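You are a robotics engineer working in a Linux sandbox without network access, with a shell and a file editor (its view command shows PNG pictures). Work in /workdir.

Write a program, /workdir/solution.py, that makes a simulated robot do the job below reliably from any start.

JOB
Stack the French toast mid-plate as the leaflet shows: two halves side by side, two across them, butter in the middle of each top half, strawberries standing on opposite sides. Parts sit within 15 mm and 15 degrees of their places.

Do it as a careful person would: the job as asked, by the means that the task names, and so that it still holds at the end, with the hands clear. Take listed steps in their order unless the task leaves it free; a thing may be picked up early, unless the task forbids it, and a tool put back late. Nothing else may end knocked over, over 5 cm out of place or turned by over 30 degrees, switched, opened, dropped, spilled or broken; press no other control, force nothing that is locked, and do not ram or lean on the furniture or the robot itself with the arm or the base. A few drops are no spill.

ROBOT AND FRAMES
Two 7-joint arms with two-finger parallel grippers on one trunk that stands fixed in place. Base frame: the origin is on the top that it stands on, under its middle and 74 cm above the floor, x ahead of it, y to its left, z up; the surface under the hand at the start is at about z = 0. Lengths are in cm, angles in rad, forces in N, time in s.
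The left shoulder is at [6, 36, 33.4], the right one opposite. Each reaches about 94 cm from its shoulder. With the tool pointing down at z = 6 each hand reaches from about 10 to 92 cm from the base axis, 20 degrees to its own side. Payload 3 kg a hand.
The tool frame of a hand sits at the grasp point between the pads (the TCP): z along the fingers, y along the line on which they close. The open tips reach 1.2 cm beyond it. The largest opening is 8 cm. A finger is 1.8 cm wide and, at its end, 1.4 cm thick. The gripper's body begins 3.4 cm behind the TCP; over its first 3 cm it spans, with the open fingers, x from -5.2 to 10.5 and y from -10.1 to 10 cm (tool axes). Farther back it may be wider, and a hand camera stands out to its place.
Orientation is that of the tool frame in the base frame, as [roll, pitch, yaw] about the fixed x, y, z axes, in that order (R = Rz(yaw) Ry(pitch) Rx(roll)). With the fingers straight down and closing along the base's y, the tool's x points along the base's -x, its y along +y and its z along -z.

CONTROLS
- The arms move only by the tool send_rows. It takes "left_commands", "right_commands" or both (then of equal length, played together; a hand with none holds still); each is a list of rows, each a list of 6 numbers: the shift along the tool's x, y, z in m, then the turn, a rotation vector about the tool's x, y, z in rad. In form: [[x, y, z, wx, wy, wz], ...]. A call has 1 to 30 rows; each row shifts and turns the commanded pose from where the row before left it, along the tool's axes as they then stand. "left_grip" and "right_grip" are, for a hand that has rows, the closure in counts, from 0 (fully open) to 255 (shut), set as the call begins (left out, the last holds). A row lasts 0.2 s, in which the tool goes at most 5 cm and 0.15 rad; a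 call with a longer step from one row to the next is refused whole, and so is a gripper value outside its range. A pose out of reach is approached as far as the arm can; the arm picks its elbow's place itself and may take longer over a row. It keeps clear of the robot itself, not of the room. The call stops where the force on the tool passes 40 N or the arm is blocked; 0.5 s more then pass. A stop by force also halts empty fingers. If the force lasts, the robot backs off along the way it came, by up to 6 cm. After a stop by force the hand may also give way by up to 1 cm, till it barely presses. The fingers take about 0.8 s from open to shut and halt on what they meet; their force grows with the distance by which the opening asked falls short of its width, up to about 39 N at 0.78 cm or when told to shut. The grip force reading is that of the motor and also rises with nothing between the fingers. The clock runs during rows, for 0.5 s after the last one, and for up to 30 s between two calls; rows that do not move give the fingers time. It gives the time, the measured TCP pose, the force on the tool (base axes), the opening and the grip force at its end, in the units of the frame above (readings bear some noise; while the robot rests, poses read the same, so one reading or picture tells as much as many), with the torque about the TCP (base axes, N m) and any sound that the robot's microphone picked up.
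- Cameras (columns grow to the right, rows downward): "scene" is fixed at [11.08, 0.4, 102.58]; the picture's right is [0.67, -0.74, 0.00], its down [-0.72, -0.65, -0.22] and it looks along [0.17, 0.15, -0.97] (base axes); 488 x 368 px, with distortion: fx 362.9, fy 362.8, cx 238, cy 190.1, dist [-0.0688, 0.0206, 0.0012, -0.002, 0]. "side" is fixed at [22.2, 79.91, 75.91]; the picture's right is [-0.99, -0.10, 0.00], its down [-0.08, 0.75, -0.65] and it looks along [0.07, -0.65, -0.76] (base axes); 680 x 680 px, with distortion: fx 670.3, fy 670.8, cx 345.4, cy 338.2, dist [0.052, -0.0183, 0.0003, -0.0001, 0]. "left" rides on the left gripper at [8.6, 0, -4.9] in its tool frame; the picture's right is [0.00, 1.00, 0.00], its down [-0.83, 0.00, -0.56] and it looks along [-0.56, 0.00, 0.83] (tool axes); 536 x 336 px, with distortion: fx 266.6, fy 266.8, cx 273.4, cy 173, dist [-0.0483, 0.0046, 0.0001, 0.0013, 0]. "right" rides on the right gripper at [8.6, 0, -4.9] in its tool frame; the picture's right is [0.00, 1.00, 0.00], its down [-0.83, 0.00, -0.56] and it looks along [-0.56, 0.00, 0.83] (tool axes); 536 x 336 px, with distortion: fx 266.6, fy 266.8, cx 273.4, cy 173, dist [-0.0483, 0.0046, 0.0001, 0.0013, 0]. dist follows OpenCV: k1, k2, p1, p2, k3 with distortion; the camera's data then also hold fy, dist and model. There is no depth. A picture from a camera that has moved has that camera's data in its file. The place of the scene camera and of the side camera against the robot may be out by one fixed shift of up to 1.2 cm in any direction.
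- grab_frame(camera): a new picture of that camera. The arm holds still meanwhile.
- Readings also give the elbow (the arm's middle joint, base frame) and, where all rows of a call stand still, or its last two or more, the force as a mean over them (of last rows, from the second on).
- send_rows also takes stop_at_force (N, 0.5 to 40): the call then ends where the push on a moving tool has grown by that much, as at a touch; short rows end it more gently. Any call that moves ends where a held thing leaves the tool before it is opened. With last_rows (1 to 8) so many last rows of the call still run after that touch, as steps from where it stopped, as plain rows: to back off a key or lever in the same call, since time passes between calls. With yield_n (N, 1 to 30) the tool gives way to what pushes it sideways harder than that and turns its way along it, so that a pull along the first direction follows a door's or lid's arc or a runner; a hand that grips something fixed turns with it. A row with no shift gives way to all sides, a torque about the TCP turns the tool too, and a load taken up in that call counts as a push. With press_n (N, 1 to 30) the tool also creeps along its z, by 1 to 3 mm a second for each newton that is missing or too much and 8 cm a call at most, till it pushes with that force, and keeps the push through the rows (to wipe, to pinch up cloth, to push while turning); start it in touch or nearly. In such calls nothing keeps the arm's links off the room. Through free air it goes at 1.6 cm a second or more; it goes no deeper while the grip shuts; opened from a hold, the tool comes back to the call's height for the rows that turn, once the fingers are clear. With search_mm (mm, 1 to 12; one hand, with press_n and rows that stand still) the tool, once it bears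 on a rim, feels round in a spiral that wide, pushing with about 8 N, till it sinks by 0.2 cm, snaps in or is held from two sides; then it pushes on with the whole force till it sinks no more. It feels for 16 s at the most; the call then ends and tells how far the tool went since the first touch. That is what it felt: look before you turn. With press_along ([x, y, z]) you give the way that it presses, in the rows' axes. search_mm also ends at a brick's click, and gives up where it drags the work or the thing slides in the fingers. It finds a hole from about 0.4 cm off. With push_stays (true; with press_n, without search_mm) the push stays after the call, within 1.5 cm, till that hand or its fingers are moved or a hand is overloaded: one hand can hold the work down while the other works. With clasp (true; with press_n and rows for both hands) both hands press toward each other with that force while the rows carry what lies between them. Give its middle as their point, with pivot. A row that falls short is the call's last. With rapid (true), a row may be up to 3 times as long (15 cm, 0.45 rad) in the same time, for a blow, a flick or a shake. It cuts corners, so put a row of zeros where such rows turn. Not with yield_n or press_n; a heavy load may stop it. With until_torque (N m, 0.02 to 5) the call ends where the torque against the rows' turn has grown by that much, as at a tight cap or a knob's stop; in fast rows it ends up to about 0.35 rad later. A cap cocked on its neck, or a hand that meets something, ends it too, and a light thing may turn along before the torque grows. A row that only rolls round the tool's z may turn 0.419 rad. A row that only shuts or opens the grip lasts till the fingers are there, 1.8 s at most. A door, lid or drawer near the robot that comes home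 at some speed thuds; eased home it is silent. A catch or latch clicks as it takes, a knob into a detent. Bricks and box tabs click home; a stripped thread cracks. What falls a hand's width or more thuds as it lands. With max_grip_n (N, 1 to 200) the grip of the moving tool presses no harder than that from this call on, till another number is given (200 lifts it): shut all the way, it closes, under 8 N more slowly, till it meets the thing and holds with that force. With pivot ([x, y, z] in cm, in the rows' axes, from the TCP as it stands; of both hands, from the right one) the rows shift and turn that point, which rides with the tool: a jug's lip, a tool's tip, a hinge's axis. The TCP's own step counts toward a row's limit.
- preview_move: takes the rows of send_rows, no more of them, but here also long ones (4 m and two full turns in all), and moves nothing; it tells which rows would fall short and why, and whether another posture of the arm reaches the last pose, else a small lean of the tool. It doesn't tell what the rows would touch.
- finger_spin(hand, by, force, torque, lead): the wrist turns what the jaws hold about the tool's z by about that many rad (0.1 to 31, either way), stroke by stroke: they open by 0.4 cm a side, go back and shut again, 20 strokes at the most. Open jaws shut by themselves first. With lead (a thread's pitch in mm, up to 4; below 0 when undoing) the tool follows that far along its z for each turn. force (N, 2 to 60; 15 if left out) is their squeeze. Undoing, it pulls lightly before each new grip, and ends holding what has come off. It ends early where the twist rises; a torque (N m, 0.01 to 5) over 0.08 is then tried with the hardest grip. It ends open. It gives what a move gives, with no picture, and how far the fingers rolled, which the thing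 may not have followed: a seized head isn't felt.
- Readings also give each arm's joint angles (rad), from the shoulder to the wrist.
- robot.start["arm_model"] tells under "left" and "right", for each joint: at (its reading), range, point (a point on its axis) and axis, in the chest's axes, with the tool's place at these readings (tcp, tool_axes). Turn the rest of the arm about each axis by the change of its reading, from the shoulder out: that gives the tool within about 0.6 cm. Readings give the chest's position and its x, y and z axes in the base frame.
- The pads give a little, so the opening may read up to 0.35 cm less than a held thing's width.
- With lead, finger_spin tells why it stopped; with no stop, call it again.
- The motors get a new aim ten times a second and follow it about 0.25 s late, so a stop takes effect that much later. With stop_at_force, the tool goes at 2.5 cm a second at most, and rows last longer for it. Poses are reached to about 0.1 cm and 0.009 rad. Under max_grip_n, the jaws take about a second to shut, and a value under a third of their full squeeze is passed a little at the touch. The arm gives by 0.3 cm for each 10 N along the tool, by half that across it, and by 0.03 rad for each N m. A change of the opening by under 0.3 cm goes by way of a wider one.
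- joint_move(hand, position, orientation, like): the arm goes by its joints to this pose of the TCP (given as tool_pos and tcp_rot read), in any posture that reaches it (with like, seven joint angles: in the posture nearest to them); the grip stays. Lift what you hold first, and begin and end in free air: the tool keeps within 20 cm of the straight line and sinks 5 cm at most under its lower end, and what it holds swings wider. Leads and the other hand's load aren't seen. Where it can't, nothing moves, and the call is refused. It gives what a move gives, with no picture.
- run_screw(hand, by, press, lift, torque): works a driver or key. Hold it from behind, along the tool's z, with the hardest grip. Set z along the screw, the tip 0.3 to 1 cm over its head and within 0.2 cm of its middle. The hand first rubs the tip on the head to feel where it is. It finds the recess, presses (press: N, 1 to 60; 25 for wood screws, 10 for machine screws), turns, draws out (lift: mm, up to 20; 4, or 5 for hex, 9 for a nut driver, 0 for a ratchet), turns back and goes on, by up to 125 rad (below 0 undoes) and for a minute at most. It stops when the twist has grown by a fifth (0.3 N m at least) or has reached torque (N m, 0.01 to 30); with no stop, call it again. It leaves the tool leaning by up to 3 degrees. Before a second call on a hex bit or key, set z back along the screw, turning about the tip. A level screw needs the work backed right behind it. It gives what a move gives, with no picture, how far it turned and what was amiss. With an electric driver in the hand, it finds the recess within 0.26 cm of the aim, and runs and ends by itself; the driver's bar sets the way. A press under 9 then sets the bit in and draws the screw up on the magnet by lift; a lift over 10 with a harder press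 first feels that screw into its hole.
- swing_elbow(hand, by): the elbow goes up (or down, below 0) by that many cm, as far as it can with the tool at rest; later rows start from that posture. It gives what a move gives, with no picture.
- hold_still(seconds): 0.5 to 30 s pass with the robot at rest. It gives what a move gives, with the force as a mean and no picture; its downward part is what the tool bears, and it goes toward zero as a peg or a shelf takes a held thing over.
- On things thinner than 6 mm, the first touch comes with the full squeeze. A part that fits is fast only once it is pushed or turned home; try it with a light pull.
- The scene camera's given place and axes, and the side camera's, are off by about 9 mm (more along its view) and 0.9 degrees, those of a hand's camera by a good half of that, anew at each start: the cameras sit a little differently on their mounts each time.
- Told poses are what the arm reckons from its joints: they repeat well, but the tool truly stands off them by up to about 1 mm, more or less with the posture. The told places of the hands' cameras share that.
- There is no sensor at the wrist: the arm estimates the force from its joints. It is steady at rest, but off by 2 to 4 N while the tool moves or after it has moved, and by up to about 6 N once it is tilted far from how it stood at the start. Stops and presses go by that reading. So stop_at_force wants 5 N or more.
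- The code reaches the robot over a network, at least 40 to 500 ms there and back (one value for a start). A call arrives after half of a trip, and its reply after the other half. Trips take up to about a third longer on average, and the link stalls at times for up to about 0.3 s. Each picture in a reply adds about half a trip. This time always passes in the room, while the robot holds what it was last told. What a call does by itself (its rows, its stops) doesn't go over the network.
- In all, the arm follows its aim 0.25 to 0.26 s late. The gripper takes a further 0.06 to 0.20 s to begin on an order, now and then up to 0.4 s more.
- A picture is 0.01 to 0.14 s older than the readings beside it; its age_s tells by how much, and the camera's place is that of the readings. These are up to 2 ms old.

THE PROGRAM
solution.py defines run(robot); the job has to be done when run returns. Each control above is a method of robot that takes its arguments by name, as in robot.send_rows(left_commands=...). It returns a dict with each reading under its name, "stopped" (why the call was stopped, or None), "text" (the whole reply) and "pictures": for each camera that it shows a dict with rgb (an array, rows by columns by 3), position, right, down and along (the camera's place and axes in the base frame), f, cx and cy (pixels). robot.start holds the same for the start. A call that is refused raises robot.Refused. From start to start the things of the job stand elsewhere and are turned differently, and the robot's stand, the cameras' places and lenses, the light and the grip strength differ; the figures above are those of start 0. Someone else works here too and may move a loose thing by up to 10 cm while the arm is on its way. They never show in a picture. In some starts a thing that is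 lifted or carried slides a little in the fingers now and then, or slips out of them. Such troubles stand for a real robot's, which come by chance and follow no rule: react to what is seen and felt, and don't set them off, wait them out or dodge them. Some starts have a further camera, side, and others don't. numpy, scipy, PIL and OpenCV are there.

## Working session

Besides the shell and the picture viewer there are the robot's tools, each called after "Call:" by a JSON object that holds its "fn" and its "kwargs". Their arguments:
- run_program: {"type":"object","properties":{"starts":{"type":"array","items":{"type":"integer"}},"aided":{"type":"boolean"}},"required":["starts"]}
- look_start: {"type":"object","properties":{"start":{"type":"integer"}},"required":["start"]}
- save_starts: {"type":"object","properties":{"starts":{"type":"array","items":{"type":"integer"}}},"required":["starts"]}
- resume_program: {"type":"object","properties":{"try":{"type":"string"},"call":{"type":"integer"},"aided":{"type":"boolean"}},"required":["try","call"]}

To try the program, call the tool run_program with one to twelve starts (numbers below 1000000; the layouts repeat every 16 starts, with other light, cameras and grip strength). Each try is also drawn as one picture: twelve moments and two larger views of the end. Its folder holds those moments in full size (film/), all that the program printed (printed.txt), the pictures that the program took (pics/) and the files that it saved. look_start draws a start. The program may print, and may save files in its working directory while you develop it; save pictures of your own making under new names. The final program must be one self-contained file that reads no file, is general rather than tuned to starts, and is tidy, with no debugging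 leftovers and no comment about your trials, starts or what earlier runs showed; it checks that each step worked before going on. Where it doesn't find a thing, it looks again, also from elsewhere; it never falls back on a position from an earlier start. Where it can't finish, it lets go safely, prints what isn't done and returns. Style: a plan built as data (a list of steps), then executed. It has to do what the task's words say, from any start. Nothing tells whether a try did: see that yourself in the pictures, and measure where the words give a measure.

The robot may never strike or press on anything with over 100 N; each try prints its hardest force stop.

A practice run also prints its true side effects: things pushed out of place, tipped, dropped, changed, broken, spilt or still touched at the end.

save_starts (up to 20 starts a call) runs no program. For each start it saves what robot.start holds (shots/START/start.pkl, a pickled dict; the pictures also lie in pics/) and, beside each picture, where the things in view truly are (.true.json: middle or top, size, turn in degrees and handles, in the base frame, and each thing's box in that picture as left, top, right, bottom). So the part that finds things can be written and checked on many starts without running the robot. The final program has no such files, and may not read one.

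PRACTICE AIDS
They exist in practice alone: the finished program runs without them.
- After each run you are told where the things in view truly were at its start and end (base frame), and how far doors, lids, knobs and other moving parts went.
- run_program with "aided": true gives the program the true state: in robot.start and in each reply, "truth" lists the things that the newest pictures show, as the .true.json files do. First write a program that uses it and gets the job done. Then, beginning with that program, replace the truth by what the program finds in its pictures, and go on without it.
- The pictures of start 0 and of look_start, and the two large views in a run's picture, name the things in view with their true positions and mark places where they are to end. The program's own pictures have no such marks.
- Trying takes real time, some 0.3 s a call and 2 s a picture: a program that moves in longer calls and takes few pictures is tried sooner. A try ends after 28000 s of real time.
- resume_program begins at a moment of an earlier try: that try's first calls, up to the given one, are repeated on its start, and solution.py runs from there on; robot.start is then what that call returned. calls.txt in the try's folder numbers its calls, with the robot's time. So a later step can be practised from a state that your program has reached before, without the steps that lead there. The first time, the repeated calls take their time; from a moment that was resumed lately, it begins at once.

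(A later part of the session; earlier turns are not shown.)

```bash
cd /workdir && cat src/p3_things.py
```

```text
# ---------------------------------------------------------------- the things and the room they take

WORK_AREA = np.array([(7.0, -72.0), (49.0, 68.0)])
LEAFLET_FOOT = 52.0
CLOTH_HEIGHT = 3.0


@dataclass(frozen=True, eq=False)
class Kind:
    name: str
    count: int
    size: np.ndarray
    shape: np.ndarray           # points about its middle whose hull is the thing
    symmetry: float             # degrees about its upright axis after which it looks the same; 0 if it is round
    tilts: tuple = (0,)         # degrees of tilt at which it rests on a level floor
    props: tuple = ()           # and about which when propped on an edge
    profile: np.ndarray = None  # (radius, height) of the upper side of a dish


def block(name, count, size, corner, *turns):
    return Kind(name, count, np.array(size), rounded_box(size, corner), *turns)


def dish(name, profile):
    radius, height = np.max(profile, 0)
    shape = rings([(radius, height / 2 - 0.3), (0.7 * radius, -height / 2)], 72)
    return Kind(name, 1, np.array([2 * radius, 2 * radius, height]), shape, 0, profile=np.array(profile))


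PLATE = dish("plate", [(0, 0.5), (9.8, 0.5), (11.6, 2.1), (12.79, 2.1), (12.8, 0)])
PAN = dish("pan", [(0, 0.5), (11.6, 0.5), (14.0, 4.3), (15.19, 4.3), (15.2, 0)])
BOARD = block("board", 1, (14.0, 18.0, 1.2), 0.05, 180)
TOAST = block("toast half", 4, (9.9, 4.9, 2.2), 0.45, 180)
BUTTER = block("butter", 2, (2.6, 2.6, 1.6), 0.15, 90, (0, 90), (35,))
BERRY_PROFILE = [(1.1, -1.8), (1.42, -1.5), (1.58, -1.1), (1.59, -0.6), (1.48, 0), (1.05, 1.05), (0.7, 1.5), (0.35, 1.8)]
BERRY = Kind("strawberry", 2, np.array([3.2, 3.2, 3.6]), rings(BERRY_PROFILE, 20), 0, (0, 108))
GROUND = (PLATE, PAN, BOARD)
PARTS = (TOAST, BUTTER, BERRY)


@dataclass(eq=False)
class Thing:
    kind: Kind
    p: np.ndarray
    R: np.ndarray
    doubt: float = 0.0                         # how ill it matches its views
    views: list = field(default_factory=list)  # those that show it as it lies now

    @property
    def tilt(self):
        return np.degrees(np.arccos(np.clip(self.R[2, 2], -1, 1)))

    @property
    def yaw(self):
        return np.degrees(np.arctan2(self.R[1, 0], self.R[0, 0]))

    @property
    def upright(self):
        return self.tilt < 8 or self.kind is not BERRY and self.tilt > 172

    @property
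    def bottom(self):
        return self.points()[:, 2].min()

    def at_rest(self):
        """The nearest orientation in which it would lie on a level floor."""
        axis = self.R[:, 2]
        if self.kind is BERRY:
            tilt = np.radians(min(self.kind.tilts, key=lambda tilt: abs(tilt - self.tilt)))
            return between(axis, np.sin(tilt) * unit(axis * [1, 1, 0] + 1e-6 * X) + np.cos(tilt) * UP) @ self.R
        axis = max(self.R.T if 90 in self.kind.tilts else [axis], key=lambda v: abs(v[2]))
        return between(axis * np.sign(axis[2]), UP) @ self.R

    def points(self):
        return self.p + self.kind.shape @ self.R.T

    def distance(self, points):
        if self.kind.profile is not None:
            return dish_distance(points, self.p, self.kind.profile)
        if self.kind is not BERRY:
            return box_distance(points, self.p, self.R, self.kind.size / 2)
        ends = [np.linalg.norm(points - self.p - z * self.R[:, 2], axis=-1) - r for z, r in ((-0.65, 1.65), (0.6, 1.25))]
        return np.minimum(*ends)


@dataclass
class Scene:
    """What is known of the table."""
    bases: list
    things: list = field(default_factory=list)
    clutter: np.ndarray = field(default_factory=lambda: np.full((1, 1), 99.0))  # distance to cloths and such, by cm
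    balks: list = field(default_factory=list)                                    # (arm, pose) that the robot declined
    working: Arm = None                                                          # the arm that is over the table

    def all(self, *kinds):
        return [thing for thing in self.things if thing.kind in kinds]

    def without(self, thing):
        return replace(self, things=[other for other in self.things if other is not thing])

    def has_room(self, thing):
        """Whether a thing could be there without being deep inside another."""
        return all(other.distance(thing.p + 0.6 * thing.kind.shape @ thing.R.T).min() > -0.3 for other in self.things)

    def props(self, part):
        """Whether something reaches up under a part, so that it could lie aslant."""
        inner = part.p + (lattice(*[np.linspace(-0.5, 0.5, 7)] * 3) * part.kind.size) @ part.R.T
        raised = inner[inner[:, 2] > part.bottom + 0.5]
        return any(other.distance(raised).min() < 0.25 and other.distance(raised - 0.5 * UP).min() < -0.1
                   for other in self.things)

    def floors(self, p, reach=1.2):
        """Heights of what could bear a part over this point, from the lowest up."""
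        heights = [0.0]
        for thing in self.all(*GROUND, TOAST):
            if thing.kind.profile is not None:
                heights[0] = max(heights[0], np.interp(np.linalg.norm((p - thing.p)[:2]), *thing.kind.profile.T))
            elif thing.distance(np.append(p[:2], thing.p[2])) < reach:
                heights.append(thing.p[2] + thing.kind.size[2] / 2)
        return sorted(heights)

    def clutter_distance(self, points):
        cell = np.clip(np.round(points[..., :2] - WORK_AREA[0]).astype(int), 0, np.array(self.clutter.shape) - 1)
        return self.clutter[cell[..., 0], cell[..., 1]]

    def clearances(self, points):
        """Signed distances of points to the table, the robot's stand, the leaflet, cloths and each thing, in rows."""
        x, z = points[..., 0], points[..., 2]
        stand = [box_distance(points, np.array([-1.0, 0, 5]), np.eye(3), np.array([7.0, 3, 5])),
                 column_distance(points, (0, 0), 5.0, -1, 6), column_distance(points, (-1, 0), 3.0, -1, 150)]
        for base in self.bases:
            stand += [column_distance(points, base, 6.3, -1, 40), column_distance(points, base, 12.0, 26, 41),
                      column_distance(points, base, 8.95, -1, 13.5), column_distance(points, base - [2.5, 0], 10.0, -1, 2.5)]
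        cloths = np.maximum(np.maximum(self.clutter_distance(points), z - CLOTH_HEIGHT), 0) + 0.45
        rows = [z, np.min(stand, 0) - 1.0, 0.85 * (LEAFLET_FOOT + 0.5 * np.minimum(z, 26) - x), cloths]
        return np.array(rows + [thing.distance(points) for thing in self.things])

    def link_clearance(self, arm, q):
        """Least room between the arm's links and the things, for each posture; the robot itself minds its stand."""
        rows = self.clearances(arm.link_balls(q)) - LINK_RADII
        rows[1] += 3.0
        return rows.min((0, 2))
```

```bash
cd /workdir && cat src/p5_plan.py
```

```text
# ---------------------------------------------------------------- choosing grasps, paths and viewpoints

TIP_ROOM = 0.25    # between the fingertips and the floor
SET_DOWN = 0.08    # between a part and the floor as it is let go
LIFT = 2.5         # how far the hand goes straight up from a part
LET_GO = 0.6       # by how much the fingers open then
WAIST = {TOAST: np.zeros(3), BUTTER: np.zeros(3), BERRY: -0.8 * UP}
SETTLES = {TOAST: 30, BUTTER: 36, BERRY: 27}  # degrees of tilt from which a part comes to rest the right way up
AWKWARD = 3.0      # cost of a grasp from which less usual ones are considered
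PAD = lattice(np.linspace(-0.75, 0.75, 6), [0], np.linspace(-0.45, 1.05, 6))
FINGER_ENDS = np.tile(FINGER[:, 2] > -1, 2)
LEANS = np.array([-42, -38, -34, -30, -24, -16, -8, 0, 8, 16, 24, 32, 39, 45, 50, 54, 58, 62])


def shifted(pose, by):
    return pose[0] + by, pose[1]


def pressure(room, ample, least, weight=1.0):
    """Cost of having less than ample room, summed over the first axis; no way with less than the least."""
    return weight * (np.maximum(1 - room / ample, 0) ** 2).sum(0) + NO_WAY * (room < least).any(0)


def crowding(scene, p, R, gap):
    """Cost of hand poses by how near the fingers and the hand's body come to things."""
    rows, fingers = scene.clearances(hand_points(p, R, gap)), 2 * len(FINGER)
    return pressure(rows[..., :fingers].min(-1), 0.7, 0.12) + pressure(rows[..., fingers:].min(-1), 1.5, 0.27, 1.5)


def effort(scene, arm, p, R, cost, lifts=(0.0, LIFT + 0.5)):
    """Adds the strain on the arm at these poses and above them; also gives the postures at the last lift."""
    stretch = np.maximum(np.linalg.norm(p[:, :2] - arm.base, axis=1) - 55, 0) / 20
    crossing = np.clip(-0.1 * np.sign(arm.base[1]) * p[:, 1] - 0.4, 0, 1.5) * np.clip(2.6 - 0.1 * p[:, 0], 0, 1)
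    cost = cost + 0.3 * stretch ** 2 + 0.8 * crossing + 0.15 * (arm is not scene.working)
    for at, facing in (pose for balked, pose in scene.balks if balked is arm):
        unlike = dot(p - at, p - at), turn_size(R @ facing.T) ** 2
        cost += 2.5 * np.exp(-unlike[0] / 18 ** 2 - unlike[1]) + NO_WAY * (unlike[0] + 20 * unlike[1] < 0.06)
    postures = np.zeros((len(p), 7))
    for lift in lifts:
        open_ = np.flatnonzero(cost < NO_WAY)
        if len(open_):
            postures[open_], strain = arm.postures(p[open_] + lift * UP, R[open_])
            cost[open_] += strain / len(lifts) + NO_WAY * (strain >= NO_WAY)
            cost[open_] += pressure(scene.link_clearance(arm, postures[open_])[None], 3.0, 0.0, 0.8)
    return cost, postures


def passable(scene, arm, q, poses, gap, load=np.zeros((0, 3)), room=1.0):
    """The posture after going through these poses with this much room, or as much as both ends have; else None."""
    ps, Rs = densify(poses, step=1.5)
    ps, Rs = np.vstack([poses[0][0], ps]), np.concatenate([poses[0][1][None], Rs])
    points = np.concatenate([hand_points(ps, Rs, gap), ps[:, None] + load @ inverse(Rs)], 1)
    rooms = scene.clearances(points).min(-1)
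    if (rooms < np.minimum(np.minimum(rooms[:, :1], rooms[:, -1:]) - 0.15, room)).any():
        return None
    qs = arm.follow(q, *densify(poses))
    if qs is None:
        return None
    links = scene.link_clearance(arm, qs)
    return qs[-1] if links.min() >= min(links[0] - 0.3, 0.3) else None


def routes(arm, start, goal, q_start, q_goal):
    """Ways between two poses: the straight one, and the curve that evenly moving joints would give."""
    yield [goal]
    share = np.linspace(0, 1, int(np.abs(q_goal - q_start).max() / 0.25) + 3)[1:-1]
    ps, Rs, *_ = arm.frames(q_start + share[:, None] * (q_goal - q_start))
    ps[:, 2] = start[0][2] + share * (goal[0][2] - start[0][2])
    yield [*zip(ps, Rs), goal]


def raised(scene, arm, pose, height):
    """The pose lifted to this height, and aside if the arm or the hand needs that; with its posture."""
    outward = unit(np.append(pose[0][:2] - arm.base, 0))
    aside = np.vstack([np.array([0, 2, 4, 7, 11, -4])[:, None] * outward, 2 * X, 4 * X, -4 * X])
    ps = pose[0] + max(height - pose[0][2], 0) * UP + aside
    Rs = np.tile(pose[1], (len(ps), 1, 1))
    cost = crowding(scene, ps, Rs, WIDEST) + 0.06 * np.linalg.norm((ps - pose[0])[:, :2], axis=1)
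    cost, postures = effort(scene, arm, ps, Rs, cost, lifts=(0.0,))
    return (ps[cost.argmin()], pose[1]), postures[cost.argmin()]


def row_ways(scene, arm, start, q, goal, posture, gap):
    """Clear paths for an empty hand that end in about as good a posture as this, the lowest first."""
    for height in (0, 13, 19, 26):
        (up, q_up), (over, q_over) = (raised(scene, arm, pose, height) if pose[0][2] < height else (pose, joints)
                                      for pose, joints in ((start, q), (goal, posture)))
        for way in routes(arm, up, over, q_up, q_over):
            end = passable(scene, arm, q, [start, up, *way, goal], gap, room=2.0)
            if end is not None and arm.strain(end) < arm.strain(posture) + 0.5 and abs(end[6] - posture[6]) < 1.2:
                yield [up, *way, goal]


def swing_ways(scene, arm, start, goal):
    """Poses and postures high over the table, from the start to the goal, between which the joints may move freely."""
    hub = np.array([33, 0.8 * arm.base[1], 0]), tool_turn(0)
    for height in (18, 25, 33):
        for poses in ((start, goal), (start, hub, goal)):
            stops = [raised(scene, arm, pose, height) for pose in poses]
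            qs = np.concatenate([np.linspace(a[1], b[1], 25) for a, b in zip(stops, stops[1:])])
            if np.delete(scene.clearances(hand_points(*arm.frames(qs)[:2], WIDEST)), 1, 0).min() > 5.0:
                yield stops


@dataclass
class Grasp:
    hand: str
    p: np.ndarray
    R: np.ndarray
    lean: float
    gap: float    # the opening on the way down
    width: float  # of the part between the fingers
    aside: float  # how far the closing fingers slide the part, along their line
    cost: float

    @property
    def pose(self):
        return self.p, self.R


def closing_yaws(part):
    """Yaws of the tool at which level fingers would meet the part squarely, each with a cost for how askew."""
    if part.kind is BERRY and part.upright:
        return [(yaw, 0.0) for yaw in range(0, 360, 15)]
    if part.kind is BERRY:
        across = np.degrees(np.arctan2(part.R[1, 2], part.R[0, 2]))
        return [(across + side + off, 0.025 * abs(off)) for side in (0, 180) for off in (-30, -12, 0, 12, 30)]
    axes = [part.R[:, 1]] if part.kind is TOAST and abs(part.R[2, 1]) < 0.7 else part.R.T[1 * (part.kind is TOAST):]
    sides = [(90, 0.0), (270, 0.0)] + [(135, 1.5), (315, 1.5)] * (part.kind is BUTTER and bool(part.upright))
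    return [(np.degrees(np.arctan2(axis[1], axis[0])) + side, 2 * abs(axis[2]) + cost)
            for axis in axes if abs(axis[2]) < 0.7 for side, cost in sides]


def grasps(scene, arms, part):
    """The ways to take hold of a part, best first: about its middle or, if that is hard, by an edge or off-centre."""
    lifts, shifts = [0] if part.kind is BERRY else [0, 0.4, 0.8], [0, -1.6, 1.6] if part.kind is TOAST else [0]
    found = grasps_with(scene, arms, part, lattice(lifts, shifts, [0], [1.7, 1.0]))
    if part.kind is not TOAST and min([grasp.cost for grasp in found] + [NO_WAY]) > AWKWARD:
        steps, asides = np.arange(0, 1.3, 0.17), [0] if part.kind is BERRY else [0, -1, 1, -2.2, 2.2]
        found += grasps_with(scene, arms, part, lattice(steps, steps, asides, [1.0]))
    return sorted(found, key=lambda grasp: grasp.cost)


def grasps_with(scene, arms, part, offsets):
    """Grasps of all yaws and leans at these offsets: upward, toward the hand, along the closing line, and the play."""
    yaws = np.array(closing_yaws(part))
    which, lean, offset = lattice(range(len(yaws)), LEANS, range(len(offsets))).T
    (yaw, askew), (lift, shift, aside, play) = yaws[which.astype(int)].T, offsets[offset.astype(int)].T
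    R = tool_turn(yaw, lean)
    backward = np.where(lean < 0, -1, 1)[:, None] * np.cross(R[:, :, 1], UP)
    p = part.p + part.R @ WAIST[part.kind] + shift[:, None] * backward - 0.6 * R[:, :, 2]
    tips = (p[:, None] + FINGER @ inverse(R))[..., 2].min(1)
    rise = np.maximum(part.bottom + TIP_ROOM - tips, 0) + lift
    p = p + rise[:, None] * UP
    depths = -part.distance(p[:, None] + PAD @ inverse(R)) - 0.9 * (part.kind is BERRY)
    touch = np.clip(0.5 + depths / 0.3, 0, 1).mean(1)
    p = p + aside[:, None] * R[:, :, 1]
    width = np.ptp(R[:, :, 1] @ part.points().T, axis=1)
    gap = np.minimum(width + play + 2 * np.abs(aside), WIDEST)
    cost = askew + 1.2 * rise ** 2 + 0.5 * (lean / 45) ** 2 + 0.4 * np.abs(shift) + 0.5 * np.abs(aside)
    cost += pressure(touch[None], 0.5, 0.1, 6) + NO_WAY * (rise + tips > part.points()[:, 2].max() - 0.65)
    open_ = cost < NO_WAY
    cost[open_] += NO_WAY * (scene.clearances(p[open_, None] + HAND_BODY[::-8] @ inverse(R[open_])).min((0, 2)) < 0.2)
    open_ = cost < NO_WAY
    cost[open_] += crowding(scene, p[open_], R[open_], gap[open_])
    sliding = (cost < NO_WAY) & (aside != 0)
    cost[sliding] += NO_WAY * (crowding(scene.without(part), p[sliding], R[sliding], width[sliding]) >= NO_WAY)
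    cost[np.argsort(cost)[900:]] = NO_WAY
    costs = {hand: effort(scene, arm, p, R, cost)[0] for hand, arm in arms.items()}
    return [Grasp(hand, p[i], R[i], lean[i], gap[i], width[i], aside[i], costs[hand][i])
            for hand in arms for i in np.flatnonzero(costs[hand] < NO_WAY)]


def in_tool(part, grasp):
    """The part's pose in the tool frame, once it is held."""
    return Thing(part.kind, (part.p - grasp.p) @ grasp.R + grasp.aside * Y, grasp.R.T @ part.R)


def tilts_when_held(held, R):
    cosine = (R @ held.R)[..., 2, 2]
    return np.degrees(np.arccos(np.clip(cosine if held.kind is BERRY else np.abs(cosine), -1, 1)))


def resting_spots(scene, arm, part):
    """Free level spots for setting a part down on the way, on the table, the board or the pan; with their costs."""
    radius = part.kind.size[0] / 2 + 0.9
    ring = rings([(radius, 0)], 12)
    spots = lattice(np.arange(14, 40, 1.5), np.arange(-64, 56, 1.5), [0])
    reach = np.linalg.norm(spots[:, :2] - arm.base, axis=1)
    cost = 0.025 * np.linalg.norm(spots - part.p, axis=1) + (np.maximum(np.abs(reach - 46) - 10, 0) / 12) ** 2
    for other in scene.all(PLATE, *PARTS):
        room = np.linalg.norm((spots - other.p)[:, :2], axis=1) - other.kind.size[0] / 2 - radius
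        cost += pressure(room[None], 4.0, 0.5)
    cost += pressure(scene.clearances(spots + 3 * UP)[1:2], 17.0, 6.0, 2)
    chosen = []
    for i in np.argsort(cost):
        if cost[i] < NO_WAY and len(chosen) < 14 and all(np.linalg.norm((spots[i] - p)[:2]) > 4 for p, _ in chosen):
            floors = [max(scene.floors(point, reach=0)) for point in spots[i] + ring]
            if np.ptp(floors) < 0.05 and floors[0] < 1.5 and (floors[0] or scene.clutter_distance(spots[i]) > radius + 1):
                chosen.append((spots[i] + floors[0] * UP, cost[i]))
    return chosen


def releases(scene, arm, part, grasp, spots, turns, cost):
    """Tool poses that set the held part down with its middle over each spot (on its floor); with their costs."""
    held = in_tool(part, grasp)
    lowest = (held.points() @ inverse(turns))[..., 2].min(1)
    tips = (FINGER @ inverse(turns))[..., 2].min(1)
    height = np.maximum(SET_DOWN - lowest, 0.8 * TIP_ROOM - tips)
    p = spots - (turns @ held.p) * [1, 1, 0] + height[:, None] * UP
    cost = cost + crowding(scene, p, turns, grasp.width + LET_GO) + 3 * (height + lowest - SET_DOWN) ** 2
    body = p[:, None] + held.points()[::3] @ inverse(turns)
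    body[..., 2] = np.maximum(body[..., 2], spots[:, None, 2] + 0.5)
    cost += NO_WAY * (scene.clearances(body).min((0, 2)) < 0.05)
    cost[np.argsort(cost)[250:]] = NO_WAY
    cost += 0.04 * turn_size(turns @ grasp.R.T)
    cost = effort(scene, arm, p, turns, cost)[0]
    best = best_of_each([i for i in np.argsort(cost)[:60] if cost[i] < NO_WAY], lambda i: tuple(spots[i]), 3)
    return [(grasp.cost + cost[i], grasp, (p[i], turns[i])) for i in best]


def best_of_each(options, key, count):
    """The first few options of each sort."""
    seen, chosen = Counter(), []
    for option in options:
        seen[key(option)] += 1
        if seen[key(option)] <= count:
            chosen.append(option)
    return chosen


def direct_options(scene, arms, part, choices, spots, yaw):
    """Grasps and releases that take an upright part to one of these spots, the first by preference."""
    which, more = lattice(range(len(spots)), np.arange(0, 360, part.kind.symmetry or 15)).T
    options = []
    for grasp in best_of_each(choices, lambda grasp: (grasp.hand, grasp.lean), 2):
        if part.kind is BERRY or abs(grasp.R[:, 1] @ part.R[:, 2]) < 0.5:
            turns = turn(UP, yaw - part.yaw + more) @ grasp.R
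            options += releases(scene, arms[grasp.hand], part, grasp, spots[which.astype(int)], turns, 1.0 * which)
    return options


def staging_options(scene, arms, part, choices, righting):
    """Grasps and releases that take a part to a free spot, either righting it or leaving it as it lies."""
    def leans(grasp):
        if not righting:
            return [(grasp.lean, 0.0)]
        tilts = tilts_when_held(in_tool(part, grasp), tool_turn(0, LEANS))
        return [(lean, 2.5 * (tilt / SETTLES[part.kind]) ** 3) for lean, tilt in zip(LEANS, tilts)
                if tilt <= SETTLES[part.kind]]

    def promise(grasp):
        return grasp.cost + min(cost + 0.1 * max(-30 - lean, lean - 48, 0) for lean, cost in leans(grasp))

    spots = {hand: resting_spots(scene, arm, part) for hand, arm in arms.items()}
    useful = sorted((grasp for grasp in choices if leans(grasp) and spots[grasp.hand]), key=promise)
    options = []
    for grasp in best_of_each(best_of_each(useful, lambda g: (g.hand, g.lean), 1), lambda g: g.hand, 4):
        ways = [(spot, yaw, lean, spot_cost + lean_cost) for spot, spot_cost in spots[grasp.hand]
                for yaw in range(0, 360, 30) for lean, lean_cost in sorted(leans(grasp), key=lambda item: abs(item[0]))[:4]]
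        places, yaws, tips, costs = map(np.array, zip(*ways))
        options += releases(scene, arms[grasp.hand], part, grasp, places, tool_turn(yaws, tips), costs)
    return options


@dataclass
class Move:
    """One move of a part, by carrying it or by pushing it."""
    part: Thing
    hand: str
    gap: float
    hover: tuple
    posture: np.ndarray  # at the hover
    path: list           # from the first touch of the part to the last
    result: Thing        # the part after it
    width: float = None  # between the fingers; None for a push


def way_in(scene, arm, pose, gap):
    """A pose above this one, its posture, and the posture after coming down from there (None if blocked)."""
    hover, posture = raised(scene, arm, pose, pose[0][2] + 7.5)
    return hover, posture, passable(scene, arm, posture, [hover, shifted(pose, LIFT * UP), pose], gap)


def connect(scene, arm, part, grasp, release):
    """The move with the lowest clear path from a grasp to a release, or None."""
    rest, held = scene.without(part), in_tool(part, grasp)
    load = held.points()[::2]
    hover, posture, q = way_in(scene, arm, grasp.pose, grasp.gap)
    if q is None:
        return None
    result = Thing(part.kind, release[0] + release[1] @ held.p, release[1] @ held.R)
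    result.R = result.at_rest()
    result.p[2] += rest.floors(result.p)[-1] - result.bottom
    for height in (4.5, 6.0, 7.5, 9.0, 11.0, 14.0):
        if height < max(grasp.p[2], release[0][2]) + LIFT:
            continue
        lifted, over = shifted(grasp.pose, LIFT * UP), shifted(release, LIFT * UP)
        (start, q_start), (goal, q_goal) = (raised(rest, arm, pose, height) for pose in (lifted, over))
        for way in routes(arm, start, goal, q_start, q_goal):
            path = [grasp.pose, lifted, start, *way, over, release]
            ends = np.array([p + np.vstack([load, HAND_BODY]) @ R.T for p, R in (start, goal)])
            if np.delete(rest.clearances(ends), [1, 3], 0).min() > 1.3 and all(
                    passable(rest, arm, at, poses, grasp.width, load, room) is not None
                    for at, poses, room in ((q_start, [start, *way], 1.3), (q, path, 0.2))):
                return Move(part, grasp.hand, grasp.gap, hover, posture, path, result, grasp.width)
    return None


def carries(scene, arms, part, options, alike):
    """The best of these options that have a clear path, with no more than so many to the same place."""
    options = best_of_each(sorted(options, key=lambda option: option[0]), lambda o: tuple(o[2][0] // 3), alike)
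    moves = (connect(scene, arms[grasp.hand], part, grasp, release) for _, grasp, release in options[:14])
    return filter(None, moves)


def pushes(scene, arms, part, goal, direction):
    """Moves that slide a part along a direction till it lies as the goal does: with both fingers, or one's back."""
    rest, across = scene.without(part), np.cross(UP, direction)
    quarter, lean = lattice(range(4), LEANS).T
    R = tool_turn(np.degrees(np.arctan2(direction[1], direction[0])) + 90 * quarter, lean)
    gap = np.where(quarter % 2, 0, np.clip(np.ptp(goal.points() @ across) - 3.6, 0, 5))
    ends = finger_points(gap)[:, FINGER_ENDS] @ inverse(R)
    middle = (part.p * [1, 1, 0] - (ends @ across).mean(1)[:, None] * across
              + (part.bottom + 0.45 - ends[..., 2].min(1))[:, None] * UP)
    start, end = (middle + (((thing.points() - part.p) @ direction).min() - (ends @ direction).max(1) - run_up)[:, None]
                  * direction for thing, run_up in ((part, 0.8), (goal, 0)))
    cost = crowding(scene, start, R, gap) + crowding(rest, end, R, gap) + (lean / 20) ** 2 + 2 * (quarter % 2)
    cost += NO_WAY * (R[:, :, 2] @ direction < -0.01)
    costs = {hand: effort(scene, arm, end, R, cost)[0] for hand, arm in arms.items()}
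    for cost, hand, i in sorted((cost, hand, i) for hand in arms for i, cost in enumerate(costs[hand]))[:10]:
        path = [(start[i], R[i]), (end[i], R[i])]
        hover, posture, q = way_in(scene, arms[hand], path[0], gap[i])
        if cost < NO_WAY and q is not None and passable(rest, arms[hand], q, path, gap[i], room=0.15) is not None:
            yield Move(part, hand, gap[i], hover, posture, path, goal)


def shoves(scene, arms, part):
    """Pushes that slide a part into the open."""
    rest = scene.without(part)
    sides = [unit(axis * [1, 1, 0]) for axis in part.R.T if abs(axis[2]) < 0.7]
    for length in (3.0, 5.0, 7.5):
        for direction in sides + [-side for side in sides]:
            body = part.points() + np.linspace(0, length, 8)[:, None, None] * direction
            body[..., 2] = np.maximum(body[..., 2], part.bottom + 0.4)
            rooms = rest.clearances(body).min(-1)
            if (rooms > np.minimum(rooms[:, :1] - 0.1, 0.2)).all():
                goal = Thing(part.kind, part.p + length * direction, part.R)
                yield from islice(pushes(scene, arms, part, goal, direction), 1)


def advances(scene, arms, part, spots, yaw):
    """Moves that bring a part to one of the spots or, if it is not upright, right it."""
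    choices, rest = grasps(scene, arms, part), scene.without(part)
    if part.upright:
        return carries(scene, arms, part, direct_options(rest, arms, part, choices, spots, yaw), 14)
    return carries(scene, arms, part, staging_options(rest, arms, part, choices, righting=True), 3)


def stagings(scene, arms, part):
    """Moves that take a part, as it lies, to a free spot."""
    return carries(scene, arms, part, staging_options(scene.without(part), arms, part, grasps(scene, arms, part), False), 1)


def detours(scene, arms, part, spots, yaw, loose):
    """Moves of a part, or of a loose one in its way, after which it can be advanced, or picked up if it now cannot."""
    def freed(scene, part):
        return any(advances(scene, arms, part, spots, yaw)) or stuck and any(stagings(scene, arms, part))

    stuck = not any(stagings(scene, arms, part))
    near = (other for other in loose if other is not part and np.linalg.norm(other.p - [part.p, spots[0]], axis=1).min() < 16)
    blockers = (other for other in near if freed(scene.without(other), part))
    for move in chain(islice(stagings(scene, arms, part), 5), shoves(scene, arms, part),
                      chain.from_iterable(islice(stagings(scene, arms, other), 8) for other in blockers)):
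        after = replace(scene, things=[move.result if thing is move.part else thing for thing in scene.things])
        if freed(after, move.result if move.part is part else part):
            yield move


def viewpoints(scene, arms, joints, target, distance, earlier):
    """Hands, tool poses and postures that show a point from about this far, unlike the earlier views; the best first."""
    yaw, lean, aside, far = lattice(range(0, 360, 20), [0, 12, 23, 34], [-0.33, 0, 0.33], [1.0, 1.3]).T
    R = tool_turn(yaw, lean)
    sight = (distance * far)[:, None] * apply(R, unit(CAMERA_ALONG + aside[:, None] * Y))
    p = target - sight - R @ CAMERA_AT
    line = target + 1.5 * UP - np.linspace(0.1, 1, 10)[:, None, None] * sight
    cost = 1.5 * (far - 1) + 0.3 * np.abs(aside) + 4.0 * (1 + unit(sight)[:, 2])
    cost += 2.0 * (scene.clearances(line).min((0, 1)) < 1.0)
    cost += pressure(scene.clearances(hand_points(p, R, WIDEST)).min(-1), 5.0, 2.5)
    for view in earlier:
        cost += 3.0 * np.maximum(1 - np.linalg.norm(unit(sight) - unit(target - view.p), axis=1) / 0.7, 0)
    found = []
    for hand in joints:
        costs, postures = effort(scene, arms[hand], p, R, cost, lifts=(0.0,))
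        costs += 0.2 * np.linalg.norm(postures - joints[hand], axis=1) + 0.6 * (arms[hand] is not scene.working)
        found += [(costs[i], hand, (p[i], R[i]), postures[i]) for i in np.argsort(costs)[:6] if costs[i] < NO_WAY]
    return [way[1:] for way in sorted(found, key=lambda way: way[0])]
```

```bash
cd /workdir && cat src/p6_motion.py src/p7_job.py
```

```text
# ---------------------------------------------------------------- moving

SQUEEZE = 4.0  # N; well under what dents soft food


class Trouble(Exception):
    """A move did not go as planned."""


class Hands:
    """The robot's controls, in terms of tool poses (position, rotation matrix)."""

    def __init__(self, robot):
        self.robot = robot
        self.reading = robot.start
        self.arms = {hand: Arm(robot.start, hand) for hand in HANDS}
        self.aim = {hand: self.pose(hand) for hand in HANDS}
        self.cameras = {hand: Camera() for hand in HANDS}
        self.shut = set()  # the hands that were closed on a part

    def pose(self, hand):
        turned = Rotation.from_euler("xyz", self.reading[f"{hand}_tcp_rot"]).as_matrix()
        return np.array(self.reading[f"{hand}_tool_pos"]), turned

    def joints(self, hand):
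        return np.array(self.reading[f"{hand}_joint angles"])

    def gap(self, hand):
        return self.reading[f"{hand}_finger_gap"]

    def squeeze(self, hand):
        return self.reading[f"{hand}_grip_force"]

    def rows(self, hand, poses, step, angle):
        start = self.aim[hand]
        ps, Rs = densify([start, *poses], step, angle)
        before_p, before_R = np.vstack([start[0], ps[:-1]]), np.concatenate([start[1][None], Rs[:-1]])
        return np.hstack([apply(inverse(before_R), ps - before_p) / 100, to_vector(inverse(before_R) @ Rs)]).tolist()

    def reaches(self, hand, poses):
        """Whether the robot expects to get through these poses from where the hand is."""
        for step, angle in ((4, 0.25), (8, 0.5), (20, 1.0), (400, 4.0)):
            rows = self.rows(hand, poses, step, angle)
            if len(rows) <= 30:
                break
        try:
            answer = self.robot.preview_move(**{f"{hand}_commands": rows})["text"]
        except self.robot.Refused:
            return False
        if "no clear posture" in answer:
            raise Trouble(f"the {hand} hand cannot get there in any way")
        return "fall short" not in answer

    def arrive(self, hand, goal):
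        """Takes the measured pose as the start of the next move, so that errors do not add up."""
        way, stopped = np.linalg.norm(goal[0] - self.aim[hand][0]), self.reading["stopped"]
        if stopped and hand in self.shut:
            self.wait()
        p, R = self.aim[hand] = self.pose(hand)
        if stopped:
            raise Trouble(stopped)
        if np.linalg.norm(p - goal[0]) > 0.5 + 0.02 * way or turn_size(R.T @ goal[1]) > 0.05:
            raise Trouble(f"the {hand} hand fell short")

    def move(self, hand, poses, step=3.5, angle=0.13, **options):
        rows = self.rows(hand, poses, step, angle)
        if np.abs(rows).max() < 1e-5:
            return
        for first in range(0, len(rows), 30):
            self.reading = self.robot.send_rows(**{f"{hand}_commands": rows[first:first + 30]}, **options)
            if self.reading["stopped"]:
                break
        self.arrive(hand, poses[-1])

    def swing(self, hand, pose, posture):
        """Goes by the joints, to end in this posture; false if the robot finds no way."""
        try:
            self.reading = self.robot.joint_move(hand=hand, position=pose[0].tolist(), like=posture.tolist(),
                                                 orientation=Rotation.from_matrix(pose[1]).as_euler("xyz").tolist())
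        except self.robot.Refused:
            return False
        self.arrive(hand, pose)
        return True

    def grip(self, hand, gap):
        order = {f"{hand}_commands": [[0.0] * 6], f"{hand}_grip": int(round(255 * (1 - np.clip(gap / WIDEST, 0, 1))))}
        self.reading = self.robot.send_rows(**order, max_grip_n=SQUEEZE)
        if self.reading["stopped"]:
            self.wait()
            self.aim[hand] = self.pose(hand)

    def wait(self):
        """Gives the fingers time to come to rest."""
        self.reading = self.robot.hold_still(seconds=1.5)

    def pinch(self, hand, width):
        self.grip(hand, 0)
        self.shut.add(hand)
        if self.gap(hand) > width + 0.5:
            raise Trouble("the fingers met something wider than the part")
        if self.gap(hand) < width - 0.7:
            raise Trouble("the fingers closed on too little")

    def holding(self, hand):
        return hand in self.shut and self.gap(hand) > 1.0

    def let_go(self, hand):
        self.grip(hand, self.gap(hand) + LET_GO)
        self.shut.discard(hand)

    def lower(self, hand, pose, step, force):
        """Comes gently to a pose, or as near as it can before it touches; gives the distance left."""
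        for _ in range(2):
            try:
                self.move(hand, [pose], step=step, stop_at_force=force)
            except Trouble:
                pass
            left = np.linalg.norm(self.aim[hand][0] - pose[0])
            if left < 0.25:
                break
        return left

    def look(self, hand):
        picture = self.robot.grab_frame(camera=hand)["pictures"][hand]
        return View(picture, self.cameras[hand], self.pose(hand), self.gap(hand))
# ---------------------------------------------------------------- skills

PARKING = {"left": (np.array([32.0, 62, 34]), tool_turn(45)), "right": (np.array([32.0, -62, 34]), tool_turn(-45))}
LOOKOUTS = [("left", 42, 35, 0), ("left", 14, 35, 0), ("right", -18, 35, 0), ("right", -48, 35, 0)]  # hand, y, z, yaw
MORE_LOOKOUTS = [("right", -62, 24, -60), ("right", -36, 22, 90), ("right", -10, 24, 60), ("left", -14, 24, -90),
                 ("left", 10, 24, -60), ("left", 36, 22, -90), ("left", 60, 24, 60)]
FINGER_ROOM = np.array([0.95, 1.4])  # how far outside its place a toast half is set down, to leave room for a finger
GOOD_ENOUGH = (1.2, 12)              # cm and degrees


@dataclass(frozen=True)
class Place:
    """Where a part is to end, from the middle of the plate."""
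    name: str
    kind: Kind
    x: float
    y: float
    floor: float
    yaw: float = 0


class Job:
    """What the steps of the plan are made of: getting about, looking, and moving parts."""

    def __init__(self, robot):
        self.hands = Hands(robot)
        self.arms = self.hands.arms
        self.scene = Scene([arm.base for arm in self.arms.values()])
        self.parked = set()
        self.finished = set()    # steps that have been seen to hold
        self.tries = Counter()   # of each step
        self.misses = Counter()  # of each part
        self.alarm = 0 * UP      # where a part last seemed to have left its place
        self.sharp = set()       # things seen from close by since the last move of a part

    # getting about

    def travel(self, hand, goal, posture):
        """Takes an empty hand to a pose and posture, once the other one is out of its way."""
        for other in set(HANDS) - {hand} - self.parked:
            self.park(other)
        self.parked.discard(hand)
        self.scene.working = self.arms[hand]
        try:
            self.go(hand, goal, posture)
        except Trouble:
            self.scene.balks.append((self.arms[hand], goal))
            raise

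    def go(self, hand, goal, posture):
        hands, arm = self.hands, self.arms[hand]
        for way in islice(row_ways(self.scene, arm, hands.aim[hand], hands.joints(hand), goal, posture, hands.gap(hand)), 3):
            if hands.reaches(hand, way):
                return hands.move(hand, way)
        for (up, _), *stops in islice(swing_ways(self.scene, arm, hands.aim[hand], goal), 3):
            hands.move(hand, [up])
            if all(hands.swing(hand, *stop) for stop in stops):
                return hands.move(hand, [goal])
        raise Trouble(f"no clear way for the {hand} hand")

    def park(self, hand):
        p, R = PARKING[hand]
        self.go(hand, (p, R), self.arms[hand].postures(p[None], R[None])[0][0])
        self.parked.add(hand)

    def withdraw(self, hand):
        """Lifts a hand away from whatever it is at."""
        pose = self.hands.aim[hand]
        self.hands.move(hand, [shifted(pose, LIFT * UP)], step=0.8)
        self.hands.move(hand, [raised(self.scene, self.arms[hand], pose, pose[0][2] + 7.5)[0]], step=2.0)

    def recover(self):
        """Lets go and gets the hands off the table after a move has gone wrong."""
        for hand in set(HANDS) - self.parked:
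            with suppress(Trouble):
                if hand in self.hands.shut:
                    self.hands.let_go(hand)
                if self.hands.aim[hand][0][2] < 9:
                    self.withdraw(hand)

    def clear_hands(self):
        for hand in set(HANDS) - self.parked:
            with suppress(Trouble):
                self.park(hand)

    # looking

    def look(self, hand, wide=True):
        """A picture from where the hand is, as a rule with the fingers well out of the way."""
        if wide and self.hands.gap(hand) < WIDEST - 0.5:
            self.hands.grip(hand, WIDEST)
        view = self.hands.look(hand)
        view.note_dishes(self.scene)
        return view

    def views_from(self, lookouts):
        for hand, y, z, yaw in lookouts:
            p, R = np.array([32.0, y, z]), tool_turn(yaw, 25)
            with suppress(Trouble):
                self.travel(hand, (p, R), self.arms[hand].postures(p[None], R[None])[0][0])
                yield self.look(hand)

    def views_of(self, target, distance, count, hands=HANDS, earlier=()):
        """The earlier pictures and so many more of a point, all from different sides."""
        views = list(earlier)
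        for _ in range(count):
            joints = {hand: self.hands.joints(hand) for hand in hands}
            for hand, pose, posture in viewpoints(self.scene, self.arms, joints, target, distance, views):
                with suppress(Trouble):
                    self.travel(hand, pose, posture)
                    views.append(self.look(hand))
                    break
        return views

    def search(self, kind, wanted):
        """Looks over the table from one place after another, till the wanted thing is known."""
        for view in self.views_from(LOOKOUTS + MORE_LOOKOUTS):
            self.observe([view])
            if wanted():
                return
        raise Trouble(f"no {kind.name} in sight")

    def observe(self, views, focus=()):
        """Updates the scene; if the plate has been moved, what lay on it is expected to have gone along."""
        before = {plate: plate.p for plate in self.scene.all(PLATE)}
        update(self.scene, views, focus, GROUND)
        for plate, was in before.items():
            for part in self.scene.all(*PARTS) if np.linalg.norm(plate.p - was) > 0.6 else []:
                if np.linalg.norm((part.p - was)[:2]) < PLATE.size[0] / 2:
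                    part.p, part.views = part.p + plate.p - was, []
        update(self.scene, views, focus, PARTS)

    def surprise(self, part, views):
        return Matcher(views, self.scene.without(part), part.kind).surprise(part)

    def inspect(self, part):
        """Looks closely at a part and at what is loose around it; and again, from further off, if it seems amiss."""
        views = self.views_of(part.p, 23 if part.kind is TOAST else 19, 2)
        if self.surprise(part, views) > ODD:
            views = self.views_of(part.p, 28, 2, earlier=views)
        focus = {part} | {other for other in self.loose() + self.scene.all(BOARD) if other.distance(part.p) < 6}
        self.observe(views, focus)
        self.sharp |= {thing for thing in focus if sum(in_sight(thing, view) for view in views) > 1} | {part}

    # where things stand

    def spot(self, place):
        return self.scene.all(PLATE)[0].p * [1, 1, 0] + [place.x, place.y, place.floor]

    def occupant(self, place, within):
        """The part that is upright at a place, within so many cm and degrees; or None."""
        for part in self.scene.all(place.kind):
            period = place.kind.symmetry
            askew = abs((part.yaw - place.yaw + period / 2) % period - period / 2) if period else 0
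            off = part.p - self.spot(place) - place.kind.size[2] / 2 * UP
            if part.upright and abs(off[2]) < 0.6 and np.linalg.norm(off[:2]) < within[0] and askew < within[1]:
                return part
        return None

    def holds(self, step):
        """Whether a step is done. One that was done before, or was tried often, need not be so exact."""
        if step.place is None:
            return step in self.finished
        lenient = step in self.finished or self.tries[step] >= 3
        return bool(self.occupant(step.place, np.maximum(step.within, GOOD_ENOUGH) if lenient else step.within))

    def loose(self):
        placed = [self.occupant(step.place, np.maximum(step.within, GOOD_ENOUGH)) for step in self.finished
                  if step.act is Job.put and self.holds(step)]
        return [part for part in self.scene.all(*PARTS) if part not in placed]

    # moving parts

    def perform(self, options):
        """Makes the best move that the arm can do, and looks at the outcome; options gives the moves, best first."""
        for _ in range(5):
            move = next(options(), None)
            if move is None:
                break
            if move.part not in self.sharp:
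                return self.inspect(move.part)
            if view := self.get_ready(move):
                return self.make(move, view)
        self.sharp.clear()
        raise Trouble("no way to get at the part")

    def get_ready(self, move):
        """Brings the hand over the part and sets its opening; gives its view there, or None if the robot would balk."""
        hands, hand, path = self.hands, move.hand, [shifted(move.path[0], LIFT * UP), *move.path]
        doubtful = path[1]
        with suppress(Trouble):
            self.travel(hand, move.hover, move.posture)
            view = self.look(hand)
            hands.grip(hand, move.gap)
            if hands.reaches(hand, path[:2]):
                doubtful = path[-1]
                if hands.reaches(hand, path):
                    return view
        self.scene.balks.append((self.arms[hand], doubtful))
        return None

    def make(self, move, view):
        self.sharp.clear()
        self.finished.discard(PLAN[-1])
        self.confirm(move.part, view)
        self.hands.move(move.hand, [shifted(move.path[0], LIFT * UP)], step=2.0)
        self.confirm(move.part, self.look(move.hand, wide=False))
        if self.hands.lower(move.hand, move.path[0], 0.3, 7) > 0.35:
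            raise Trouble("the fingers met something on the way down")
        if move.width:
            self.carry(move)
        else:
            self.push(move)
        self.withdraw(move.hand)
        self.inspect(move.result)

    def confirm(self, part, view):
        """Makes sure that a part is still in place, unless a closer look has already refuted such a doubt."""
        if self.surprise(part, [view]) > DENIED and np.linalg.norm(part.p - self.alarm) > 0.4:
            self.alarm = part.p
            raise Trouble(f"the {part.kind.name} does not seem to be where it was")

    def push(self, move):
        self.hands.lower(move.hand, move.path[1], 0.25, 6)
        self.scene.things[self.scene.things.index(move.part)] = move.result
        start, end = move.path
        self.hands.move(move.hand, [shifted(self.hands.aim[move.hand], 0.5 * unit(start[0] - end[0]))], step=0.5)

    def carry(self, move):
        """Takes a part along its path and lets go; where the way is blocked, it goes back to where it lay."""
        hands, hand = self.hands, move.hand
        hands.pinch(hand, move.width)
        self.scene.things.remove(move.part)
        try:
            self.deliver(hand, move.path[1:])
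            self.scene.things.append(move.result)
        except Trouble:
            if hands.holding(hand):
                ps, Rs = densify(move.path)
                reached = np.argmin(np.linalg.norm(ps - hands.aim[hand][0], axis=1) + 9 * turn_size(Rs @ hands.aim[hand][1].T))
                self.deliver(hand, [*zip(ps[:reached][::-1], Rs[:reached][::-1]), move.path[0]])
                self.scene.things.append(move.part)
            else:
                lost = hands.aim[hand][0]
                hands.let_go(hand)
                self.withdraw(hand)
                self.observe(self.views_of(lost * [1, 1, 0] + 2 * UP, 30, 2))
            raise

    def deliver(self, hand, path):
        hands = self.hands
        hands.move(hand, [*path[:-1], shifted(path[-1], LIFT * UP)], step=2.2, angle=0.11)
        if not hands.holding(hand):
            raise Trouble("the part slipped out of the fingers")
        if hands.lower(hand, path[-1], 0.18, 6) > 1.1:
            raise Trouble("something is under the part")
        hands.let_go(hand)

    # the steps

    def look_around(self, _):
        """Finds the things, and checks both hand cameras on the plate."""
        hands, scene = self.hands, self.scene
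        for hand in HANDS:
            p, R = hands.aim[hand]
            hands.move(hand, [(np.array([min(p[0], 40), p[1], max(p[2], 34)]), R)])
        survey = list(self.views_from(LOOKOUTS))
        update(scene, survey, kinds=[PLATE, PAN])
        if not scene.all(PLATE):
            self.search(PLATE, lambda: scene.all(PLATE))
        plate = scene.all(PLATE)[0]
        for hand in reversed(HANDS):
            views = self.views_of(plate.p, 30, 3, [hand]) + [view for view in survey if view.camera is hands.cameras[hand]]
            calibrate(hands.cameras[hand], [view for view in views if in_sight(plate, view)], plate)
            for view in views:
                view.refresh()
        update(scene, survey, scene.all(PAN))
        map_clutter(scene, survey)
        self.finished.add(PLAN[0])

    def put(self, place):
        """One move toward having a part at this place: to the place itself if that can be done."""
        def free():
            return [part for part in self.loose() if part.kind is place.kind]

        def bother(part):
            away = np.linalg.norm(part.p - spot)
            grasp_cost = min([grasp.cost for grasp in grasps(self.scene, self.arms, part)] + [8])
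            return grasp_cost + 2 * (not part.upright) + 0.02 * away - 4 * (away < 11) + 1.5 * self.misses[part]

        if not free():
            self.search(place.kind, free)
        spot = self.spot(place)
        part = min(free(), key=bother)
        if part not in self.sharp:
            self.inspect(part)
            if part not in free():
                return
        outward = unit(np.array([place.x, place.y, 0.0]))
        spots = self.spot(place) + (FINGER_ROOM if place.kind is TOAST else np.zeros(1))[:, None] * outward
        self.misses[part] += 1
        self.perform(lambda: chain(advances(self.scene, self.arms, part, spots, place.yaw),
                                   detours(self.scene, self.arms, part, spots, place.yaw, self.loose())))

    def close_up(self, place):
        """Pushes a toast half the rest of the way to its place."""
        part = self.occupant(place, SET_OUT)
        if part not in self.sharp:
            self.inspect(part)
            if part is not self.occupant(place, SET_OUT):
                return
        R, way = turn(UP, place.yaw), self.spot(place) - part.p
        sides = sorted((sign * R[:, axis] for axis in (0, 1) for sign in (1, -1)), key=lambda side: -side @ way)
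        self.perform(lambda: chain.from_iterable(
            pushes(self.scene, self.arms, part, Thing(TOAST, part.p + max(side @ way, 0) * side, R), side)
            for side in sides if side @ way > -0.2))

    def check(self, _):
        """Looks at the whole plate once more."""
        plate = self.scene.all(PLATE)[0]
        self.observe(self.views_of(plate.p + 2 * UP, 29, 2), [plate, *self.scene.all(BUTTER, BERRY)])
        self.finished.add(PLAN[-1])


# ---------------------------------------------------------------- the plan

@dataclass(frozen=True)
class Step:
    title: str
    act: Callable
    place: Place = None
    within: tuple = None  # cm and degrees off its place within which the part counts as there
    limit: int = 9        # of tries


NEAR_HALF = Place("near bottom half", TOAST, -2.7, 0, 0.5, yaw=90)
FAR_HALF = Place("far bottom half", TOAST, 2.7, 0, 0.5, yaw=90)
RIGHT_HALF = Place("right top half", TOAST, 0, -2.7, 2.7)
LEFT_HALF = Place("left top half", TOAST, 0, 2.7, 2.7)
RIGHT_BUTTER = Place("right butter", BUTTER, 0, -2.7, 4.9)
LEFT_BUTTER = Place("left butter", BUTTER, 0, 2.7, 4.9)
RIGHT_BERRY = Place("right strawberry", BERRY, 0, -7.8, 0.5)
LEFT_BERRY = Place("left strawberry", BERRY, 0, 7.8, 0.5)
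SET_OUT, PUSHED_HOME, SET_DOWN_WELL = (2.3, 20), (0.5, 5), (0.9, 9)

PLAN = [
    Step("look over the table", Job.look_around, limit=3),
    Step("set down the near bottom half", Job.put, NEAR_HALF, SET_OUT),
    Step("set down the far bottom half", Job.put, FAR_HALF, SET_OUT),
    Step("push the near bottom half home", Job.close_up, NEAR_HALF, PUSHED_HOME),
    Step("push the far bottom half home", Job.close_up, FAR_HALF, PUSHED_HOME),
    Step("set down the right top half", Job.put, RIGHT_HALF, SET_OUT),
    Step("set down the left top half", Job.put, LEFT_HALF, SET_OUT),
    Step("push the right top half home", Job.close_up, RIGHT_HALF, PUSHED_HOME),
    Step("push the left top half home", Job.close_up, LEFT_HALF, PUSHED_HOME),
    Step("lay butter on the right top half", Job.put, RIGHT_BUTTER, SET_DOWN_WELL, limit=14),
    Step("lay butter on the left top half", Job.put, LEFT_BUTTER, SET_DOWN_WELL, limit=14),
    Step("stand a strawberry on the right", Job.put, RIGHT_BERRY, SET_DOWN_WELL, limit=14),
    Step("stand a strawberry on the left", Job.put, LEFT_BERRY, SET_DOWN_WELL, limit=14),
    Step("check the finished plate", Job.check, limit=5),
]


def next_step(job):
    """The first step that does not hold; those before it are noted as finished."""
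    for step in PLAN:
        if not job.holds(step):
            return step
        job.finished.add(step)
    return None


def run(robot):
    job = Job(robot)
    while (step := next_step(job)) and job.tries[step] < step.limit:
        job.tries[step] += 1
        try:
            step.act(job, step.place)
        except Trouble as trouble:
            print(f"Could not {step.title}: {trouble}")
            job.recover()
    job.clear_hands()
    if step:
        print("Not done: " + "; ".join(later.title for later in PLAN[PLAN.index(step):]))
```

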